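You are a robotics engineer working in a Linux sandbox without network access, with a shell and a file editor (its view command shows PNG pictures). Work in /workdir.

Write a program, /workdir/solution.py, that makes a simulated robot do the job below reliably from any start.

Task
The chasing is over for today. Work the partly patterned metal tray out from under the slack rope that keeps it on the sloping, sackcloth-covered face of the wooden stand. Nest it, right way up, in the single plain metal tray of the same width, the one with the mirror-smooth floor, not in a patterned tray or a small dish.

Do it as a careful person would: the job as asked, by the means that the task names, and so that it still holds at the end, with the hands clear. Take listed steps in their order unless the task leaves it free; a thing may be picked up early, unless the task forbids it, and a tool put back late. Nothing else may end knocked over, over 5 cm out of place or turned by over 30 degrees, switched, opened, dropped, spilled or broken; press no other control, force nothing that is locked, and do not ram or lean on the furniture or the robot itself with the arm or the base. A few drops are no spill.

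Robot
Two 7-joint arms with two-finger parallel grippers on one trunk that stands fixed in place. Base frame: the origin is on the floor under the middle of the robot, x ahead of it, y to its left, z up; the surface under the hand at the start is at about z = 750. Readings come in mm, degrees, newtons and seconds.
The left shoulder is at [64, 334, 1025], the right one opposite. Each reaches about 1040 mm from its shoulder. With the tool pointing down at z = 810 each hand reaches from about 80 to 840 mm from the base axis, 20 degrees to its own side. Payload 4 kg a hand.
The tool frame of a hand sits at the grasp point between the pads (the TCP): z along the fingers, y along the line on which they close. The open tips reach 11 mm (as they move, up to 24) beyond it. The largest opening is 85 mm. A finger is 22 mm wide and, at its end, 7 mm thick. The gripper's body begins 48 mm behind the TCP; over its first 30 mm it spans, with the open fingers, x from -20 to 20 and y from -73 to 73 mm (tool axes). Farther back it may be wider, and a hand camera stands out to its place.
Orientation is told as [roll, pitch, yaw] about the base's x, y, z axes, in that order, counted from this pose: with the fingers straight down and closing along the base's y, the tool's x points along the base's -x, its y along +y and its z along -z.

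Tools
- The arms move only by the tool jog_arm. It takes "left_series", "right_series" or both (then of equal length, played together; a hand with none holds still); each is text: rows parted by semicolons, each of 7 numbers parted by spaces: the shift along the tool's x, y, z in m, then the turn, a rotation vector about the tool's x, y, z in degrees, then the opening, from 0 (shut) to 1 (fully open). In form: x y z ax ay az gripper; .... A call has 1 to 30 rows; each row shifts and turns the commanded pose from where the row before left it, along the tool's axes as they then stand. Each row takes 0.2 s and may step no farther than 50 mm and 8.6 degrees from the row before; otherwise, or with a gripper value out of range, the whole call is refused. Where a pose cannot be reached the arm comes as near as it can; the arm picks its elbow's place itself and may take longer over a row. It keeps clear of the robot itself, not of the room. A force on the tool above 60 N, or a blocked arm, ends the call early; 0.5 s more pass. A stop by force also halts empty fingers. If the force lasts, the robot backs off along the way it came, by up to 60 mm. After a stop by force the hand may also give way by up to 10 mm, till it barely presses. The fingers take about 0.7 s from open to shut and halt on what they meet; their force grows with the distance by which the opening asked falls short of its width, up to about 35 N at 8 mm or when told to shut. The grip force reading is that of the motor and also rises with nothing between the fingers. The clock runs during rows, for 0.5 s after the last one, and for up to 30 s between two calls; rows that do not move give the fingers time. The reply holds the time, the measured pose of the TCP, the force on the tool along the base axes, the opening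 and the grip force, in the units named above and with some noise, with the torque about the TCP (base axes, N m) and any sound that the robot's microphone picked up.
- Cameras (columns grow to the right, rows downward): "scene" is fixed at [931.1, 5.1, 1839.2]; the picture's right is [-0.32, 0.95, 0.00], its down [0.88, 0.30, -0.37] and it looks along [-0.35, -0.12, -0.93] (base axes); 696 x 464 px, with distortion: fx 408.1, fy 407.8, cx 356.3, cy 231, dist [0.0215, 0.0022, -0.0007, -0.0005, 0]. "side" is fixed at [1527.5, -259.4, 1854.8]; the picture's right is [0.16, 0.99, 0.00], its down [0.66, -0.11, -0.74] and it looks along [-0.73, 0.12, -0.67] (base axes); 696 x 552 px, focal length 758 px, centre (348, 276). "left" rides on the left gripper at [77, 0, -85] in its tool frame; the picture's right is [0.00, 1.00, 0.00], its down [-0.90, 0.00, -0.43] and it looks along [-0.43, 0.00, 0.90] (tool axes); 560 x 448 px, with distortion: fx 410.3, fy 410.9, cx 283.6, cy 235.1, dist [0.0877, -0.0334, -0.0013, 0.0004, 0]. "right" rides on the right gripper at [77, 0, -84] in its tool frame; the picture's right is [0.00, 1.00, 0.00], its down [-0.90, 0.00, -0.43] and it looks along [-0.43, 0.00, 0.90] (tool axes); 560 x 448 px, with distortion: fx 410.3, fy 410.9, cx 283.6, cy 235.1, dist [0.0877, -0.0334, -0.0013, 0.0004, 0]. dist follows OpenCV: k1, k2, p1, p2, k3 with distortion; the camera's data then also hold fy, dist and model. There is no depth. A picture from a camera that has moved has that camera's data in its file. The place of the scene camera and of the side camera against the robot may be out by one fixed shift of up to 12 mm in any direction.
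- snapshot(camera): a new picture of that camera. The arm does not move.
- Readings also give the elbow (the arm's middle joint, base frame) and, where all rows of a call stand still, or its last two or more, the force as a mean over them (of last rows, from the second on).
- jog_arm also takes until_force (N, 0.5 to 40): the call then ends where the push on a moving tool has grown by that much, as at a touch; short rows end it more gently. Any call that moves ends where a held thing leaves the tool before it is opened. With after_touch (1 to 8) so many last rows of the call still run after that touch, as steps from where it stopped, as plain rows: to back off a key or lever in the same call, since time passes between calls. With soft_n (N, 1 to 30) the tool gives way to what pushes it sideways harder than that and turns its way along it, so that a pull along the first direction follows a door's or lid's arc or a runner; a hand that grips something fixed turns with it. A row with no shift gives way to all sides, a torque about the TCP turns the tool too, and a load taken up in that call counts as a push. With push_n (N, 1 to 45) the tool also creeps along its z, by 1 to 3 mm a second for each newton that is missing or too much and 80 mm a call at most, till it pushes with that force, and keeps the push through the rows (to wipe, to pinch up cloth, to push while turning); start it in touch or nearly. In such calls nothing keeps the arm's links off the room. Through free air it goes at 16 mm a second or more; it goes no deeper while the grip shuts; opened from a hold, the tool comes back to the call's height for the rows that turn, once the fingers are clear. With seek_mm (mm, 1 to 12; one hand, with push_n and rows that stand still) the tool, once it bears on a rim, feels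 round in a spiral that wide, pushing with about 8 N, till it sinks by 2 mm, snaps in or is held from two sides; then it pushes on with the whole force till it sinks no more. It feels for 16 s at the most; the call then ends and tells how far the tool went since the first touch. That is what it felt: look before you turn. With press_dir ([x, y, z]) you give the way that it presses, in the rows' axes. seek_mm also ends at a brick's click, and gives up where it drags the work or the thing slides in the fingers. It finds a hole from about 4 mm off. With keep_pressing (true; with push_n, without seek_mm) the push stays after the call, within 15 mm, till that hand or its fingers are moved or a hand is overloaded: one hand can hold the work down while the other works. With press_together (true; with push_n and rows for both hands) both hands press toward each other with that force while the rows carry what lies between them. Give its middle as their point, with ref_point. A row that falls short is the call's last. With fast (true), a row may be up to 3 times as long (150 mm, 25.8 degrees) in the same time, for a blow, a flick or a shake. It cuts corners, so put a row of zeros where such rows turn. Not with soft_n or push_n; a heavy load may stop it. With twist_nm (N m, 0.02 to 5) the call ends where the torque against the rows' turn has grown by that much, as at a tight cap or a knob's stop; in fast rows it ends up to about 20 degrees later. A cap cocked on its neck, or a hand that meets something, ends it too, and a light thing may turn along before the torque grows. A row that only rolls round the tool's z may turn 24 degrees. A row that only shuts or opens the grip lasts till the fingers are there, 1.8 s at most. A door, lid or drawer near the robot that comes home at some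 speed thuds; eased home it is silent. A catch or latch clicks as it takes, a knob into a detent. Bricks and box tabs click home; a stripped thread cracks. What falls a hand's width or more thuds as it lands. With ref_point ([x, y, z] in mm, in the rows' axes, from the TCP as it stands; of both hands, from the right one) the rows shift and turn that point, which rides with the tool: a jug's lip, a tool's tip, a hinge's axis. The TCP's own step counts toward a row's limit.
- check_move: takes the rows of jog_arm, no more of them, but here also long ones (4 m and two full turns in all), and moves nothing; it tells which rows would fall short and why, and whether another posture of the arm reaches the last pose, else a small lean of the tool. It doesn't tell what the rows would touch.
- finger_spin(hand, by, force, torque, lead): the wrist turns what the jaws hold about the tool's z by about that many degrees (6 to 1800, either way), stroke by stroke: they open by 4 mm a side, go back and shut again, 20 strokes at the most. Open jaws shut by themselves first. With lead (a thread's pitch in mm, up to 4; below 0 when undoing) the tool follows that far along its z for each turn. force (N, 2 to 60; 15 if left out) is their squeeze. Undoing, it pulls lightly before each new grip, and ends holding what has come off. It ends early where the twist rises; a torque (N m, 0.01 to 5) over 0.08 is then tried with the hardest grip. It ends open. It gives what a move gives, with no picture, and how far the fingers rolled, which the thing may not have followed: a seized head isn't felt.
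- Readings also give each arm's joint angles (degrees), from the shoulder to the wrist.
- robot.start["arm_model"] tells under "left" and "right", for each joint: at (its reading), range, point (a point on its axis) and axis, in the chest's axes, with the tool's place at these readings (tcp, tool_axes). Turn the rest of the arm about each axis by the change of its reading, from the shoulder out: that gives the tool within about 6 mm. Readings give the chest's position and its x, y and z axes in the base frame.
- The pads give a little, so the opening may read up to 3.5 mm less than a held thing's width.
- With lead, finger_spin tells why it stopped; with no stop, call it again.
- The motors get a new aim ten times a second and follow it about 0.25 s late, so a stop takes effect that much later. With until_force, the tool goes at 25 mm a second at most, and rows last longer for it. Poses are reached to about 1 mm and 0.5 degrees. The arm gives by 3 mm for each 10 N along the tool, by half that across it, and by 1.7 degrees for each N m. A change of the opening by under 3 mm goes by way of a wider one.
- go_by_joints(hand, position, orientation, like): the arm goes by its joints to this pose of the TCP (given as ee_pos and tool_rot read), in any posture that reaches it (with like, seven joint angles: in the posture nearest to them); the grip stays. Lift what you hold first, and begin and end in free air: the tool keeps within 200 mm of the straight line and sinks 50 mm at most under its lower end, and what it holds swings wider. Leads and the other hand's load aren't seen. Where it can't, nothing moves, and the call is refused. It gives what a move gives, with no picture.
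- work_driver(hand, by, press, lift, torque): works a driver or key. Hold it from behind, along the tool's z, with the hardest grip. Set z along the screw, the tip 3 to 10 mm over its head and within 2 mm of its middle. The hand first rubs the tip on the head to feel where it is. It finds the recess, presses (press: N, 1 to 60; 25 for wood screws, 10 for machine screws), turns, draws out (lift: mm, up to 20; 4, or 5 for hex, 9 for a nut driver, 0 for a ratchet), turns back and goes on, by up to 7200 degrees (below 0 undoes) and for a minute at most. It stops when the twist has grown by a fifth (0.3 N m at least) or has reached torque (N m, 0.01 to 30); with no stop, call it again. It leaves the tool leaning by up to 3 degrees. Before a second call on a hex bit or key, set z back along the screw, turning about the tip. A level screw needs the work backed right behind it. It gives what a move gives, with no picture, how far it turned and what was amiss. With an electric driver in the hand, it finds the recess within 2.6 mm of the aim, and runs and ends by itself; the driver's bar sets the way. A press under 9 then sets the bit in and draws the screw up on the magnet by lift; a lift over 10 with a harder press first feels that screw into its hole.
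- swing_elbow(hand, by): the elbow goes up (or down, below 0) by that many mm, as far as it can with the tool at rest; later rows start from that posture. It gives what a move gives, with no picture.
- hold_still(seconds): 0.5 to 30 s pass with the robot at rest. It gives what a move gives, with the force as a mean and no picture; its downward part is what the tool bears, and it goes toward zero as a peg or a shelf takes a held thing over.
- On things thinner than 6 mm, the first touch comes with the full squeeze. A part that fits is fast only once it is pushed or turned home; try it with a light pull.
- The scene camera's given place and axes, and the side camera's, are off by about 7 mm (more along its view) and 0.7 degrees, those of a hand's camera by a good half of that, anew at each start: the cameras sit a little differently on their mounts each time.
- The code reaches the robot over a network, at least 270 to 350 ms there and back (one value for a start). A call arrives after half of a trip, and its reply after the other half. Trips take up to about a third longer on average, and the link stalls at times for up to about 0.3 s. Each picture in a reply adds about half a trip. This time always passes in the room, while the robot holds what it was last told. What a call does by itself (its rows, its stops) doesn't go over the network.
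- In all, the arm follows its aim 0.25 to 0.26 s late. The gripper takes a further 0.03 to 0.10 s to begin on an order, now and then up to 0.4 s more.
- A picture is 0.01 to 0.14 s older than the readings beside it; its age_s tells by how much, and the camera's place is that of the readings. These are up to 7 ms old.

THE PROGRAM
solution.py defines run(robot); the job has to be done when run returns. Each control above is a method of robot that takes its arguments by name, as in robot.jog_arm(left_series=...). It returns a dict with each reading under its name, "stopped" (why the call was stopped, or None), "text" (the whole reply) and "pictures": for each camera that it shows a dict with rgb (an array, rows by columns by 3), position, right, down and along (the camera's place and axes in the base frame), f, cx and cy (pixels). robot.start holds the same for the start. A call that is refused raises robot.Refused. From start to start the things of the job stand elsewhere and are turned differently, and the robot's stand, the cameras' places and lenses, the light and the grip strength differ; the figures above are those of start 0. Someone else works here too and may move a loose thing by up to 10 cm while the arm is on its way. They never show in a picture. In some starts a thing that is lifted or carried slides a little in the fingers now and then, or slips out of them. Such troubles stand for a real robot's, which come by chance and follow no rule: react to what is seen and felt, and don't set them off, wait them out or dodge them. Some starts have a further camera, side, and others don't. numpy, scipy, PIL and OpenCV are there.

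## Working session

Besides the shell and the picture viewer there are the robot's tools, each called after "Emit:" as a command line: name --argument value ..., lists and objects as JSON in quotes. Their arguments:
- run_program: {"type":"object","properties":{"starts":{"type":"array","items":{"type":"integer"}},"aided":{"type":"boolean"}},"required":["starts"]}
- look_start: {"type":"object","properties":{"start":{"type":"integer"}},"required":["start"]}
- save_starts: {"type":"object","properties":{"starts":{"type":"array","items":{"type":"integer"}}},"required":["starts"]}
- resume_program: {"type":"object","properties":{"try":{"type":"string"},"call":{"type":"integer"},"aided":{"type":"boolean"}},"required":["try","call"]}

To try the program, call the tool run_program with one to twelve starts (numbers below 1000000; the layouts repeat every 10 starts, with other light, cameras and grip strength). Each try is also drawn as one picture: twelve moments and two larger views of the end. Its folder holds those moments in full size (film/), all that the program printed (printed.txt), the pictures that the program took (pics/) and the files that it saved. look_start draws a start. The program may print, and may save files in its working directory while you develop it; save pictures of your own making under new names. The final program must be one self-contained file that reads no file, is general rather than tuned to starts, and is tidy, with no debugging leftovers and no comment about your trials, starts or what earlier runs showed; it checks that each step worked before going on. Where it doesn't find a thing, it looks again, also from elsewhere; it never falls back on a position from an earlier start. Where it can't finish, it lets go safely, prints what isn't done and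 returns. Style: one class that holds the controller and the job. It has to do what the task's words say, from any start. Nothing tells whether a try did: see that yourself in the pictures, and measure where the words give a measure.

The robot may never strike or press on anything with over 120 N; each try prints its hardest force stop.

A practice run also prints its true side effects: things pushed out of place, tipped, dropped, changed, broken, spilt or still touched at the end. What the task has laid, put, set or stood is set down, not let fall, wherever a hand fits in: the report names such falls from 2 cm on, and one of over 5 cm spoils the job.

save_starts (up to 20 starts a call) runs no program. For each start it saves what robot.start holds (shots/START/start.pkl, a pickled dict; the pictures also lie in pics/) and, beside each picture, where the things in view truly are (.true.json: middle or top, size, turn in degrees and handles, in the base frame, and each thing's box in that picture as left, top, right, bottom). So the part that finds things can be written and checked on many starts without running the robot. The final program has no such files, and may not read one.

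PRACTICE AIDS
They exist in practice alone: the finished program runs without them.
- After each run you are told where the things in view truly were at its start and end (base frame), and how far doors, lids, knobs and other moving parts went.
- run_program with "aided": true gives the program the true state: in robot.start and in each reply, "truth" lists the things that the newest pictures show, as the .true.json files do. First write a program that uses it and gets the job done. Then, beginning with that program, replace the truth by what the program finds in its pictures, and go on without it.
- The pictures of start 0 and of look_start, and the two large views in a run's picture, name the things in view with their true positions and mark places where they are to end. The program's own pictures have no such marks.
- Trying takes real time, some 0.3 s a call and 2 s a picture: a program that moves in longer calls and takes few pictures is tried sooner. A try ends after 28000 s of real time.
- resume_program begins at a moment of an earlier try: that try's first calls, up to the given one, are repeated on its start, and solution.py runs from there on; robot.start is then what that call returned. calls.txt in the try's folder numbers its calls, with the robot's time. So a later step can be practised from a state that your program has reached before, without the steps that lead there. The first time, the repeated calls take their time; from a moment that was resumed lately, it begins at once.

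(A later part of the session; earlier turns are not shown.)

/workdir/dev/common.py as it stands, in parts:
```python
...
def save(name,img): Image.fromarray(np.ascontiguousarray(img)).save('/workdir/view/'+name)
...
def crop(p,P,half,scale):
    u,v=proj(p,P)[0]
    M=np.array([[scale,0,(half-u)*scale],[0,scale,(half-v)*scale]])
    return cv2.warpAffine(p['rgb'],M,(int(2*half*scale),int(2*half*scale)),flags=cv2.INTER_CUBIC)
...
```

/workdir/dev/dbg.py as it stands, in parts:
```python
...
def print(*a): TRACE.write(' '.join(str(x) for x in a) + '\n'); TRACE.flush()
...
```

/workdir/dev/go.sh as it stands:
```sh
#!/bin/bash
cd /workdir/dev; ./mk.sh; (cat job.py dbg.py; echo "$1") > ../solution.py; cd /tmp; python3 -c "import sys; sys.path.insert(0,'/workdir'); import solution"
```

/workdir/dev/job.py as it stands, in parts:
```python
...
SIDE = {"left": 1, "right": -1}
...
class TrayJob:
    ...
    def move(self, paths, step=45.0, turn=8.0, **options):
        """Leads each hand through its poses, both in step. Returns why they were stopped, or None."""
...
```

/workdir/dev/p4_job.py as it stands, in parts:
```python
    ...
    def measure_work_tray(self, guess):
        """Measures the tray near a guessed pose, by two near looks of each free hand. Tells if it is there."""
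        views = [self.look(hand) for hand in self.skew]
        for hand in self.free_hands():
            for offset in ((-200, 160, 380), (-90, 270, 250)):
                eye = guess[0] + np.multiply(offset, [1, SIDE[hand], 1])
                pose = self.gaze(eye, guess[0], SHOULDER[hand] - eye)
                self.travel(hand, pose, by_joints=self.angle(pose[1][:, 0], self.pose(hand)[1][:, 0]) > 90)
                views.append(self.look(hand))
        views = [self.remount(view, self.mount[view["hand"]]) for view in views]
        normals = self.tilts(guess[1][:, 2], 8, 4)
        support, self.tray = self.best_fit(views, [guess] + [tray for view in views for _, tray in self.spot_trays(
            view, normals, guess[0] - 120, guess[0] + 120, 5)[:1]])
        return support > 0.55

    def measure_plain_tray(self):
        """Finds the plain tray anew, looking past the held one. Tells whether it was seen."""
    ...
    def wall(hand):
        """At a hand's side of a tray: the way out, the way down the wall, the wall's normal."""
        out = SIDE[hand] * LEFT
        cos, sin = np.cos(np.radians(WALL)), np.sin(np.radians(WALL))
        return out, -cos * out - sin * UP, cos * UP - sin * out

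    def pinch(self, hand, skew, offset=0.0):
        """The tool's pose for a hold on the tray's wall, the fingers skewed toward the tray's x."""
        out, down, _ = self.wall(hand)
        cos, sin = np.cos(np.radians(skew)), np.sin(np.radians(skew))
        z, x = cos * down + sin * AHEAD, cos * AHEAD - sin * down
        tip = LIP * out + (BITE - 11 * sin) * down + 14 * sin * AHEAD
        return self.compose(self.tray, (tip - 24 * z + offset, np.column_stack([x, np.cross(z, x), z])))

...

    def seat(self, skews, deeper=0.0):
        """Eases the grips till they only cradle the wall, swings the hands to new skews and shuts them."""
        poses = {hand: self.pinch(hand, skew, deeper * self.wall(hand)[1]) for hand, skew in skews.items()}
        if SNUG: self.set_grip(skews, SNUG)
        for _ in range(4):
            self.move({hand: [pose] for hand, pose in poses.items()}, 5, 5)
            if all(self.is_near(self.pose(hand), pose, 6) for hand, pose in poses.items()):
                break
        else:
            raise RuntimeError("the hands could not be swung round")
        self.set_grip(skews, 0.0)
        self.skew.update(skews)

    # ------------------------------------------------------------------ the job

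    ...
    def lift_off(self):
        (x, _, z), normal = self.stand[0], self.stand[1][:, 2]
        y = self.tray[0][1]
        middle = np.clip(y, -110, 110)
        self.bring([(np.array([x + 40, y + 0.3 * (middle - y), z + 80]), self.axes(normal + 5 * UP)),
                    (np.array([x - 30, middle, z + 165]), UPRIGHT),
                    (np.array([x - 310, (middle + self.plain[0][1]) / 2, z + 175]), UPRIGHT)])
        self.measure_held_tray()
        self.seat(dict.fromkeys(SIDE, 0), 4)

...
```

```bash
cd /workdir/runs/014_start4; ls pics | tail -8; python3 -c "
from PIL import Image
import glob
a=Image.open('film/10_83s.png'); b=Image.open('film/11_88s.png'); print(a.size)
w,h=a.size
box=(int(w*.35),int(h*.3),int(w*.95),h)
a=a.crop(box); b=b.crop(box)
s=1.7
a=a.resize((int(a.width*s),int(a.height*s)),Image.LANCZOS); b=b.resize(a.size,Image.LANCZOS)
o=Image.new('RGB',(a.width*2,a.height)); o.paste(a,(0,0)); o.paste(b,(a.width,0)); o.save('/workdir/view/a.png')"
```

```text
037_right.json
037_right.png
040_right.json
040_right.png
041_scene.json
041_scene.png
049_scene.json
049_scene.png
(640, 400)
```

View /workdir/view/a.png

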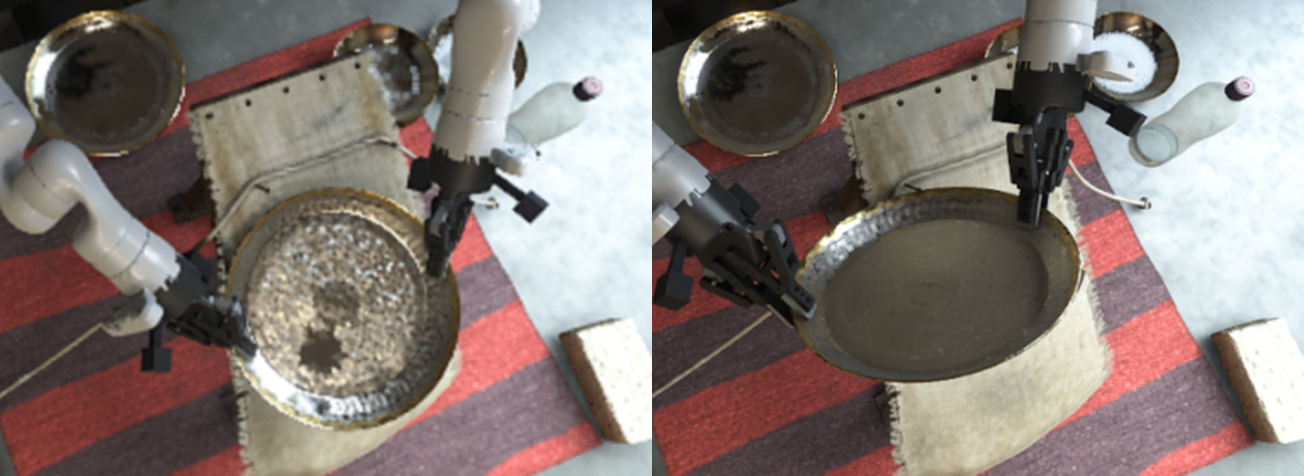

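```bash
cd /workdir/runs; for d in 014_start23 014_start30 014_start1 013_* 012_*; do echo "== $d"; grep -E "^#[0-9]+ (work_free|lift_off|seat|nest|let_go) jo|^REL (bring|held|seat)" $d/trace.txt | sed -E 's/\[[-0-9, ]+\] *$//; s/\[-?[0-9]+, -?[0-9]+, -?[0-9]+, -?[0-9]+, [-0-9, ]+\]//' | cut -c1-150 | head -${N:-16}; done | head -120
```

```text
== 014_start23
#28 work_free jo l t70 [936, 72, 1020] [57, 15, -140] [0.5, -0.4, -1.0] M0.30 3.5 28.1 
#28 work_free jo r t70 [937, -199, 1060] [-45, 28, 142] [0.4, -0.4, -3.2] M0.12 3.5 27.8 
#29 lift_off jo l t73 [924, 73, 1104] [57, 27, -140] [-0.5, 1.6, -1.8] M0.20 3.8 28.2 
#29 lift_off jo r t73 [925, -201, 1111] [-57, 30, 137] [0.0, -2.3, -2.8] M0.16 3.5 27.4 
#30 lift_off jo l t74 [857, 74, 1191] [60, 31, -139] [-0.8, 2.5, -2.1] M0.28 3.8 27.9 
#30 lift_off jo r t74 [856, -200, 1195] [-62, 33, 134] [1.1, -2.6, -2.7] M0.21 3.5 27.8 
#31 lift_off jo l t78 [576, 15, 1198] [60, 31, -138] [-0.8, -3.5, -2.3] M0.18 3.9 27.6 
#31 lift_off jo r t78 [576, -256, 1203] [-62, 33, 135] [0.9, 3.3, -2.4] M0.34 4.3 27.9 
REL bring   t78 [2.6 0.7 3.4] tilt 1/0 w3.9 g28 F[-1 -4 -2] M0.18 w4.3 g28 F[ 1  3 -2] M0.34 
REL held_tr t78 [ 0.1 -0.9 -1.5] tilt 1/1 w3.9 g28 F[-1 -4 -2] M0.18 w4.3 g28 F[ 1  3 -2] M0.34 
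#34 seat jo l t84 [585, 19, 1204] [48, 0, -179] [0.4, 3.5, -3.4] M0.64 3.2 26.7 
#34 seat jo r t84 [586, -259, 1204] [-48, 0, 179] [0.5, -3.7, -1.1] M0.77 3.1 27.1 
#35 seat jo l t86 [587, 21, 1202] [49, 0, -179] [0.0, 10.1, -2.5] M0.77 3.2 26.8 
#35 seat jo r t86 [587, -257, 1205] [-47, 0, 180] [-0.4, -11.0, -1.4] M0.79 3.8 27.1 
REL seat    t88 [ 7.1  0.1 -1.5] tilt 3/1 w3.2 g27 F[-1 10 -3] M0.71 w3.0 g27 F[-1 -9 -2] M0.79 
#37 nest jo l t90 [441, -38, 1192] [49, 0, 180] [1.2, 4.4, -1.5] M0.65 3.2 26.2 
== 014_start30
#28 work_free jo l t68 [938, 127, 1019] [57, 14, -142] [0.3, 2.7, -2.4] M0.14 3.6 18.6 
#28 work_free jo r t68 [937, -150, 1058] [-45, 29, 141] [-1.3, -3.5, -1.5] M0.11 3.6 18.2 
#29 lift_off jo l t70 [925, 128, 1106] [57, 25, -142] [-0.4, 2.9, -1.6] M0.11 3.6 18.7 
#29 lift_off jo r t70 [924, -152, 1112] [-58, 31, 135] [-0.5, -3.0, -1.5] M0.20 3.6 18.3 
#30 lift_off jo l t72 [855, 129, 1191] [59, 30, -140] [0.3, 2.7, -2.5] M0.09 3.6 18.6 
#30 lift_off jo r t72 [854, -150, 1193] [-62, 33, 134] [-0.2, -1.8, -1.0] M0.12 3.6 18.3 
#31 lift_off jo l t76 [577, -9, 1204] [59, 30, -141] [0.4, -0.5, -4.2] M0.48 4.0 18.1 
#31 lift_off jo r t76 [574, -287, 1202] [-63, 33, 133] [-0.9, 0.8, -0.9] M0.14 3.1 17.6 
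REL bring   t76 [5.4 0.9 2.3] tilt 2/0 w4.0 g18 F[ 0  0 -4] M0.48 w3.1 g18 F[-1  1 -1] M0.14 
REL held_tr t76 [ 0.6 -1.1  0.4] tilt 2/2 w4.0 g18 F[ 0  0 -4] M0.48 w3.1 g18 F[-1  1 -1] M0.14 
#34 seat jo l t82 [587, -9, 1205] [47, 3, -180] [-1.9, 7.7, -3.9] M0.38 2.3 17.2 
#34 seat jo r t82 [590, -288, 1200] [-49, 2, 179] [1.6, -7.3, 0.4] M0.59 3.7 18.2 
#35 seat jo l t84 [588, -6, 1203] [47, 2, 180] [-2.7, 14.9, -4.7] M0.54 2.3 16.8 
#35 seat jo r t84 [588, -285, 1200] [-48, 2, 180] [2.7, -14.1, 0.1] M0.55 4.3 19.2 
REL seat    t86 [-1.5  3.9 -1.6] tilt 2/2 w2.3 g17 F[-2 15 -4] M0.57 w4.3 g19 F[  2 -15   1] M0.55 
#37 nest jo l t89 [467, -148, 1192] [47, 0, 180] [-3.1, 16.9, -5.5] M0.71 2.7 17.5 
== 014_start1
#51 work_free jo r t114 [942, -397, 1058] [-47, 32, 138] [-0.3, 0.4, -3.2] M0.52 4.1 31.4 
#52 work_free jo r t118 [949, -347, 1081] [-36, 38, 147] [0.4, 0.1, -2.8] M0.40 3.6 30.4 
REL bring   t118 [-1.2  1.4 -0. ] tilt 24/24 w85.2 g0 F[ 1 -1  0] M0.03 w3.6 g30 F[ 0  0 -3] M0.40 
#63 lift_off jo l t142 [928, -50, 1104] [60, 30, -133] [-0.1, 2.7, -3.1] M0.18 3.7 30.2 
#63 lift_off jo r t142 [936, -321, 1107] [-62, 32, 134] [-0.3, -2.5, -1.4] M0.25 3.6 30.4 
#64 lift_off jo l t144 [858, 26, 1192] [63, 34, -131] [0.1, 2.9, -3.3] M0.24 3.7 30.4 
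#64 lift_off jo r t144 [867, -245, 1188] [-67, 34, 131] [0.4, -2.8, -0.5] M0.23 3.6 30.8 
#65 lift_off jo l t147 [579, -102, 1202] [64, 34, -131] [0.2, 3.1, -3.4] M0.22 3.7 30.6 
#65 lift_off jo r t147 [588, -373, 1200] [-66, 34, 131] [-0.9, -2.7, -1.3] M0.08 3.6 30.7 
REL bring   t147 [-0.3  1.5  0.2] tilt 1/0 w3.7 g31 F[ 0  3 -3] M0.22 w3.6 g31 F[-1 -3 -1] M0.08 
REL held_tr t147 [-1.3  2.5 -2. ] tilt 1/1 w3.7 g31 F[ 0  3 -3] M0.22 w3.6 g31 F[-1 -3 -1] M0.08 
#68 seat jo l t153 [589, -104, 1206] [48, 1, -179] [1.5, 1.5, -0.7] M0.68 3.1 30.0 
#68 seat jo r t153 [589, -372, 1205] [-49, 1, 180] [-1.9, -2.7, -2.5] M0.23 3.3 29.8 
REL seat    t155 [1.8 0.6 4. ] tilt 1/1 w3.1 g30 F[ 2  0 -1] M0.71 w3.3 g30 F[-2  0 -3] M0.15 
#70 nest jo l t158 [397, -228, 1192] [49, 0, -179] [2.1, -2.0, -0.1] M0.82 2.7 29.2 
#70 nest jo r t158 [399, -499, 1196] [-48, 0, -180] [-2.3, 0.6, -4.1] M0.30 3.3 30.2 
== 013_start23
#28 work_free jo l t70 [939, 71, 1018] [57, 15, -141] [0.2, 4.1, -2.9] M0.12 3.8 27.7 
#28 work_free jo r t70 [939, -196, 1057] [-45, 28, 141] [-0.4, -2.2, -1.1] M0.25 3.8 27.3 
#29 work_free jo l t72 [931, 69, 1092] [56, 24, -140] [-0.4, 3.4, -2.2] M0.13 3.8 27.5 
#29 work_free jo r t72 [932, -199, 1103] [-55, 29, 137] [0.8, -3.6, -0.3] M0.27 3.8 27.8 
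#30 work_free jo l t73 [912, 70, 1163] [57, 26, -140] [-0.3, 3.1, -3.1] M0.15 3.8 27.5 
#30 work_free jo r t73 [914, -197, 1171] [-58, 31, 136] [0.6, -4.0, -1.0] M0.21 3.8 27.5 
#31 work_free jo l t75 [856, 71, 1200] [60, 30, -139] [1.3, 2.2, -2.4] M0.23 3.8 27.3 
#31 work_free jo r t75 [857, -196, 1202] [-63, 33, 133] [-1.0, -3.2, -0.3] M0.26 3.8 27.7 
REL bring   t75 [2.7 1.9 0.8] tilt 1/0 w3.8 g27 F[ 1  2 -2] M0.23 w3.8 g28 F[-1 -3  0] M0.26 
#32 work_free jo l t78 [577, 13, 1197] [60, 30, -138] [0.0, -2.8, -2.3] M0.38 3.8 27.3 
#32 work_free jo r t78 [578, -254, 1201] [-63, 33, 133] [-0.9, 2.4, -1.7] M0.27 3.8 27.4 
REL bring   t78 [2.5 1.8 0.8] tilt 1/0 w3.8 g27 F[ 0 -3 -2] M0.38 w3.8 g27 F[-1  2 -2] M0.27 
REL held_tr t78 [-0.6  1.  -1.9] tilt 1/1 w3.8 g27 F[ 0 -3 -2] M0.38 w3.8 g27 F[-1  2 -2] M0.27 
#36 seat jo l t87 [588, 14, 1202] [49, 1, -180] [0.2, 3.9, -2.2] M0.08 8.8 1.6 
#36 seat jo r t87 [587, -252, 1204] [-47, 1, -180] [-0.6, -4.2, -1.9] M0.07 8.9 2.0 
REL seat    t89 [12.5 -0.   3. ] tilt 4/1 w2.7 g26 F[-1  3  0] M0.87 w3.1 g26 F[ 1 -4  0] M1.09 
== 013_start30
#28 work_free jo l t69 [938, 122, 1019] [57, 15, -142] [0.5, 1.3, -1.7] M0.17 4.1 19.0 
#28 work_free jo r t69 [938, -148, 1058] [-45, 28, 141] [-0.6, -1.0, -2.9] M0.14 3.6 18.2 
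#29 work_free jo l t71 [930, 123, 1096] [56, 23, -141] [-0.3, 1.9, -2.8] M0.13 3.8 19.0 
#29 work_free jo r t71 [930, -149, 1102] [-56, 29, 137] [0.4, -2.8, -3.1] M0.15 3.6 18.5 
#30 work_free jo l t73 [911, 123, 1165] [57, 26, -141] [0.1, 1.6, -1.9] M0.21 3.8 18.3 
#30 work_free jo r t73 [910, -150, 1170] [-58, 30, 136] [0.4, -2.5, -1.6] M0.05 3.6 18.3 
#31 work_free jo l t75 [857, 124, 1202] [60, 30, -139] [1.0, 2.9, -1.8] M0.19 3.8 18.8 
#31 work_free jo r t75 [857, -149, 1203] [-63, 33, 133] [-0.5, -2.1, -2.2] M0.05 3.6 18.6 
REL bring   t75 [ 1.3 -0.5  2.1] tilt 1/0 w3.8 g19 F[ 1  3 -2] M0.19 w3.6 g19 F[ 0 -2 -2] M0.05 
#32 work_free jo l t78 [576, -11, 1201] [60, 30, -139] [0.9, 1.3, -2.4] M0.24 3.8 18.8 
#32 work_free jo r t78 [575, -284, 1202] [-63, 33, 133] [-0.8, -1.8, -1.3] M0.16 3.6 18.8 
REL bring   t78 [ 0.2 -1.3  2.4] tilt 0/0 w3.8 g19 F[ 1  1 -2] M0.24 w3.6 g19 F[-1 -2 -1] M0.16 
REL held_tr t78 [ 1.3 -1.3  0.4] tilt 0/1 w3.8 g19 F[ 1  1 -2] M0.24 w3.6 g19 F[-1 -2 -1] M0.16 
#36 seat jo l t87 [581, -13, 1203] [48, 0, 180] [0.4, 3.2, -1.0] M0.06 8.9 1.4 
#36 seat jo r t87 [582, -282, 1203] [-47, 0, 180] [1.4, -4.7, -1.3] M0.05 8.7 2.2 
REL seat    t88 [13.3 -0.3  3.5] tilt 6/1 w2.4 g17 F[0 4 0] M0.22 w2.3 g18 F[ 0 -3  0] M0.30 
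== 013_start4
#25 work_free jo l t61 [939, 373, 1018] [59, 19, -135] [0.8, 0.0, -3.3] M0.42 4.0 27.6 
#26 work_free jo l t63 [932, 375, 1095] [59, 27, -135] [0.6, -0.5, -4.1] M0.56 4.5 28.2 
#27 work_free jo l t65 [913, 372, 1162] [60, 29, -134] [0.7, 0.1, -4.2] M0.56 5.3 29.1 
#28 work_free jo l t68 [861, 245, 1204] [63, 33, -132] [0.6, -0.1, -4.0] M0.54 8.4 30.9 
REL bring   t68 [ -1.8   4.4 -64.3] tilt 25/0 w8.4 g31 F[ 1  0 -4] M0.54 w85.5 g0 F[ 0 -1 -1] M0.09 
#37 work_free jo l t87 [731, 237, 1208] [72, 24, -127] [-0.8, 0.3, 2.6] M0.13 0.0 25.0  stopped in row 6 (left hand): the held thing left the tool; th
#37 work_free jo r t87 [736, -45, 1144] [-69, 19, 138] [0.1, -1.1, 3.6] M0.25 0.0 24.8  stopped in row 6 (left hand): the held thing left the tool; th
== 012_start1
#24 work_free jo r t61 [937, -400, 1059] [-46, 31, 139] [-0.2, 0.2, -0.1] M0.45 4.1 31.1 
#25 work_free jo r t65 [858, -264, 1207] [-64, 34, 128] [5.2, -11.5, -3.7] M0.68 4.4 31.6 
#35 seat jo r t83 [857, -255, 1205] [-61, 35, 132] [1.0, -0.6, -1.3] M0.06 3.9 3.7 
REL seat    t85 [-4.1  6.   4.1] tilt 2/3 w3.7 g30 F[-1 -1  0] M0.18 w3.9 g31 F[0 2 0] M0.29 
#37 work_free jo l t90 [577, -99, 1206] [58, 29, -143] [-0.4, 2.8, -3.1] M0.16 3.7 30.4 
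#37 work_free jo r t90 [574, -373, 1204] [-65, 34, 130] [0.4, -3.3, -0.4] M0.26 3.9 30.3 
REL held_tr t90 [-1.3  2.6 -1.2] tilt 2/1 w3.7 g30 F[ 0  3 -3] M0.16 w3.9 g30 F[ 0 -3  0] M0.26 
#41 seat jo l t101 [578, -99, 1205] [57, 27, -145] [0.7, 2.3, -1.1] M0.21 4.7 4.5  stopped in row 3 (right hand): the held thing left the tool; the co
#41 seat jo r t101 [574, -372, 1205] [-63, 33, 134] [0.5, -1.3, -2.5] M0.07 5.4 1.3  stopped in row 3 (right hand): the held thing left the tool; the 
REL seat    t103 [-0.3  2.6 -1.2] tilt 1/1 w3.6 g30 F[0 2 0] M0.18 w3.7 g31 F[ 1 -2 -1] M0.25 
#43 nest jo l t108 [399, -227, 966] [58, 28, -145] [1.1, -2.1, 0.6] M0.23 3.6 30.0 
#43 nest jo r t108 [398, -501, 970] [-64, 34, 133] [-0.4, 1.5, 0.1] M0.09 3.3 29.8 
#50 nest jo l t117 [398, -236, 812] [58, 29, -145] [0.6, -1.2, 0.6] M0.01 3.6 29.8 
#50 nest jo r t117 [398, -512, 812] [-65, 34, 132] [0.0, 1.7, 0.1] M0.22 3.3 31.1 
#51 nest jo l t120 [397, -236, 798] [58, 29, -145] [-0.7, -2.8, -0.2] M0.07 3.6 29.9  stopped in row 9 (right hand): the force on the tool changed by 
#51 nest jo r t120 [396, -513, 798] [-65, 34, 132] [-0.2, 0.6, 1.0] M0.16 3.9 30.6  stopped in row 9 (right hand): the force on the tool changed by as
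== 012_start23
#28 work_free jo l t70 [937, 72, 1019] [57, 15, -141] [0.5, 1.9, -1.9] M0.22 3.6 27.8 
#28 work_free jo r t70 [938, -199, 1058] [-45, 28, 142] [-0.6, -2.6, -0.1] M0.24 3.7 27.9 
#29 work_free jo l t73 [857, 72, 1203] [60, 30, -139] [-0.2, 4.1, -2.2] M0.28 3.6 27.5 
#29 work_free jo r t73 [857, -202, 1204] [-63, 33, 134] [-0.1, -3.9, -2.3] M0.27 3.7 26.9 
#30 work_free jo l t77 [576, 15, 1199] [60, 30, -138] [-0.6, 3.0, -0.4] M0.27 3.6 27.5 
#30 work_free jo r t77 [578, -257, 1203] [-62, 33, 134] [0.1, -3.2, -4.1] M0.28 3.7 27.9 
REL held_tr t77 [ 0.2 -0.7  0.6] tilt 1/2 w3.6 g28 F[-1  3  0] M0.27 w3.7 g28 F[ 0 -3 -4] M0.28 
#34 seat jo l t82 [577, 16, 1196] [58, 29, -142] [0.2, 0.9, -2.5] M0.05 5.0 1.2  stopped in row 3 (left hand): the held thing left the tool; the comma
#34 seat jo r t82 [577, -257, 1203] [-60, 32, 138] [-0.3, -1.9, -3.4] M0.12 3.7 4.1  stopped in row 3 (left hand): the held thing left the tool; the c
```

```bash
cd /workdir/runs; ls; cat 014_start4/calls.txt | tail -12 | cut -c1-200; grep -l -i -E "slid|slip" */printed.txt | head
```

```text
003_start0
004_start20
005_start0
006_start0
006_start1
006_start16
006_start2
006_start4
006_start5
007_start1
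007_start16
007_start2
007_start4
008_start10
008_start16
008_start2
008_start3
008_start4
008_start7
008_start8
008_start9
009_start16
009_start2
009_start3
009_start4
010_start11
010_start14
010_start15
010_start18
010_start23
010_start24
010_start26
010_start30
010_start32
010_start4
010_start7
010_start9
011_start23
011_start30
011_start32
012_start1
012_start23
012_start30
012_start4
013_start23
013_start30
013_start4
014_start1
014_start23
014_start30
014_start4
31 65.4 s snapshot
32 67.6 s jog_arm
33 67.9 s snapshot
34 70.5 s snapshot
35 73.1 s jog_arm
36 76.5 s jog_arm
37 79.6 s jog_arm
38 81.1 s jog_arm
39 83.2 s jog_arm
40 83.6 s snapshot
41 85.7 s jog_arm
42 87.7 s jog_arm
```

```bash
cd /workdir/runs; grep -l "left the tool" */trace.txt; grep -h -E "^#(2[5-9]|3[0-7]) " 013_start4/trace.txt | cut -c1-200; echo; grep -h -E "^#" 012_start4/trace.txt | sed -n 22,40p | cut -c1-200
```

```text
007_start16/trace.txt
007_start4/trace.txt
010_start18/trace.txt
010_start23/trace.txt
012_start1/trace.txt
012_start23/trace.txt
012_start30/trace.txt
012_start4/trace.txt
013_start4/trace.txt
#25 work_free jo l t61 [939, 373, 1018] [59, 19, -135] [0.8, 0.0, -3.3] M0.42 4.0 27.6 [-22, 64, -21, 36, -38, 47, 4]  
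#26 work_free jo l t63 [932, 375, 1095] [59, 27, -135] [0.6, -0.5, -4.1] M0.56 4.5 28.2 [-22, 56, -21, 40, -36, 43, 6]  
#27 work_free jo l t65 [913, 372, 1162] [60, 29, -134] [0.7, 0.1, -4.2] M0.56 5.3 29.1 [-23, 51, -20, 41, -36, 45, 3]  
#28 work_free jo l t68 [861, 245, 1204] [63, 33, -132] [0.6, -0.1, -4.0] M0.54 8.4 30.9 [-18, 37, -26, 65, -39, 25, 6]  
#29 join left [('part-', [868.0, 113.0, 1129.0], 25), ('plain', [436.0, 47.0, 768.0], 1)]
#30 travel jo r t71 [735, -112, 1324] [-66, 51, 154] [0.7, 0.3, -0.2] M0.01 85.5 0.0 [-24, 26, -42, 71, -48, 33, 33]  
#31 join right 
#32 travel jo r t73 [813, -116, 1282] [-72, 34, 160] [-0.6, 0.0, -0.1] M0.04 85.5 0.1 [-15, 47, -35, 40, -42, 57, 16]  
#33 join right [('part-', [869.0, 117.0, 1117.0], 29), ('plain', [436.0, 47.0, 768.0], 1)]
#34 join jo r t77 [861, -66, 1103] [-77, 12, 137] [-0.6, 0.0, 0.1] M0.05 26.0 0.0 [-18, 58, -54, 69, -64, 11, 34]  
#35 join jo r t82 [863, -21, 1084] [-77, 12, 137] [0.3, -2.2, -0.1] M0.09 26.0 0.5 [-14, 62, -58, 68, -64, 4, 37] stopped in row 17 (right hand): the force on the tool changed by as much as was asked;
#36 set_grip jo r t84 [862, -21, 1084] [-77, 12, 137] [-0.09, -0.19, 0.04] M0.02 0.0 24.9 [-14, 62, -58, 68, -64, 4, 37]  
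#37 work_free jo l t87 [731, 237, 1208] [72, 24, -127] [-0.8, 0.3, 2.6] M0.13 0.0 25.0 [-49, 32, -65, 95, -62, 8, 31] stopped in row 6 (left hand): the held thing left the tool; the commanded pose is 
#37 work_free jo r t87 [736, -45, 1144] [-69, 19, 138] [0.1, -1.1, 3.6] M0.25 0.0 24.8 [-23, 40, -60, 90, -67, -2, 33] stopped in row 6 (left hand): the held thing left the tool; the commanded pose is

#22 slip_over jo l t54 [887, 372, 1012] [47, 8, -140] [-0.1, 0.1, 0.5] M0.04 16.4 0.1 [-19, 64, -13, 26, -31, 67, -14]  
#23 set_grip jo l t56 [888, 372, 1012] [48, 8, -140] [0.09, -0.08, 0.42] M0.32 3.8 27.7 [-20, 64, -13, 26, -31, 66, -14]  
#24 work_free jo l t60 [938, 374, 1019] [58, 19, -135] [0.2, -0.4, -2.9] M0.41 3.8 27.3 [-22, 64, -21, 36, -37, 46, 3]  
#25 work_free jo l t64 [860, 258, 1201] [64, 34, -131] [2.2, 10.8, -2.9] M0.68 4.3 28.1 [-19, 36, -26, 66, -40, 23, 7]  
#26 join left [('part-', [871.0, 120.0, 1186.0], 2), ('plain', [436.0, 47.0, 768.0], 1)]
#27 travel jo r t67 [747, -89, 1323] [-66, 50, 158] [-0.3, 0.3, 0.7] M0.01 85.1 0.1 [-18, 29, -37, 64, -45, 38, 28]  
#28 join right [('part-', [863.0, 108.0, 1174.0], 7), ('plain', [436.0, 47.0, 768.0], 1)]
#29 travel jo r t70 [815, -86, 1268] [-73, 35, 159] [-0.1, -1.0, 0.9] M0.07 85.1 0.1 [-13, 47, -35, 44, -44, 52, 19]  
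#30 join right 
#31 join jo r t74 [857, -69, 1200] [-60, 23, 143] [0.1, 0.3, 0.5] M0.03 26.1 0.1 [4, 42, -12, 48, -32, 39, -16]  
#32 join jo r t78 [853, -24, 1167] [-60, 23, 142] [-0.4, -0.5, -0.4] M0.02 26.1 0.0 [8, 43, -12, 52, -32, 32, -17]  
#33 set_grip jo r t80 [852, -25, 1168] [-61, 23, 142] [-0.49, -0.78, 0.99] M0.59 4.2 27.3 [7, 43, -13, 53, -33, 31, -15]  
#34 set_grip jo l t81 [858, 245, 1200] [64, 33, -132] [1.28, 1.51, -4.36] M0.28 5.5 8.3 [-19, 37, -27, 66, -40, 24, 8]  
#35 seat jo l t83 [852, 247, 1190] [58, 35, -136] [1.6, 0.2, -1.4] M0.08 3.6 6.0 [-14, 35, -20, 65, -35, 27, 3]  
#36 set_grip jo l t85 [853, 247, 1190] [58, 35, -135] [1.65, -1.85, -1.25] M0.20 3.6 27.8 [-15, 35, -21, 65, -36, 27, 3]  
#37 work_free jo l t89 [576, 214, 1205] [64, 33, -132] [1.4, 1.1, -1.2] M0.31 3.8 27.4 [-83, -9, -69, 116, -90, 42, 45]  
#37 work_free jo r t89 [580, -57, 1203] [-57, 28, 144] [-2.0, -0.7, -4.2] M0.43 3.6 27.6 [-3, 4, -24, 104, -48, 17, -2]  
#38 measure_held_tray left [('part-', [586.0, 76.0, 1196.0], 1), ('plain', [436.0, 47.0, 768.0], 1)]
#39 measure_held_tray right 
```

View /workdir/runs/013_start4/film.png

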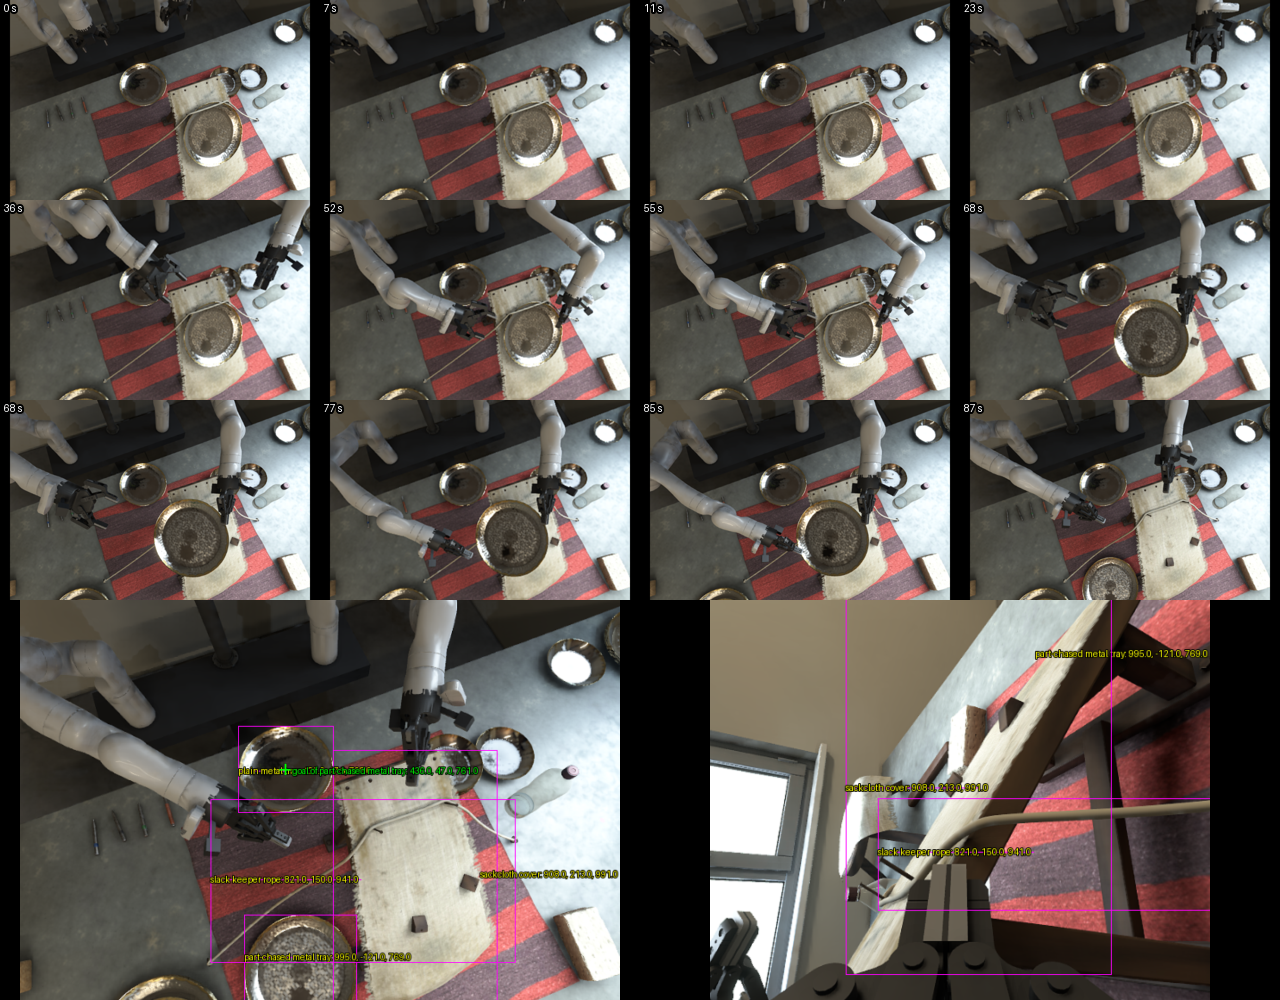

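```bash
cd /workdir/dev; mkdir -p old4; cp p*.py dbg.py old4/; python3 - <<'E'
s=open('p4_job.py').read()
s=s.replace("        return support > 0.55\n\n    def measure_plain","        return support > 0.42\n\n    def measure_plain")
old=s[s.index("    def seat(self"):s.index("    # ------------------------------------------------------------------ the job")]
new='''    def swing_square(self):
        """Swings both hands round their holds till they face each other across the tray."""
        poses = {hand: self.pinch(hand, 0, 2 * self.wall(hand)[1]) for hand in SIDE}
        for _ in range(3):
            if not self.move({hand: [pose] for hand, pose in poses.items()}, 5, 5):
                break
        self.skew = dict.fromkeys(SIDE, 0)

'''
s=s.replace(old,new).replace("self.seat(dict.fromkeys(SIDE, 0), 4)","self.swing_square()")
open('p4_job.py','w').write(s)
d=open('dbg.py').read().replace("'seat'","'swing_square'")
open('dbg.py','w').write(d)
E
./go.sh ""
```

```text
(no output)
```

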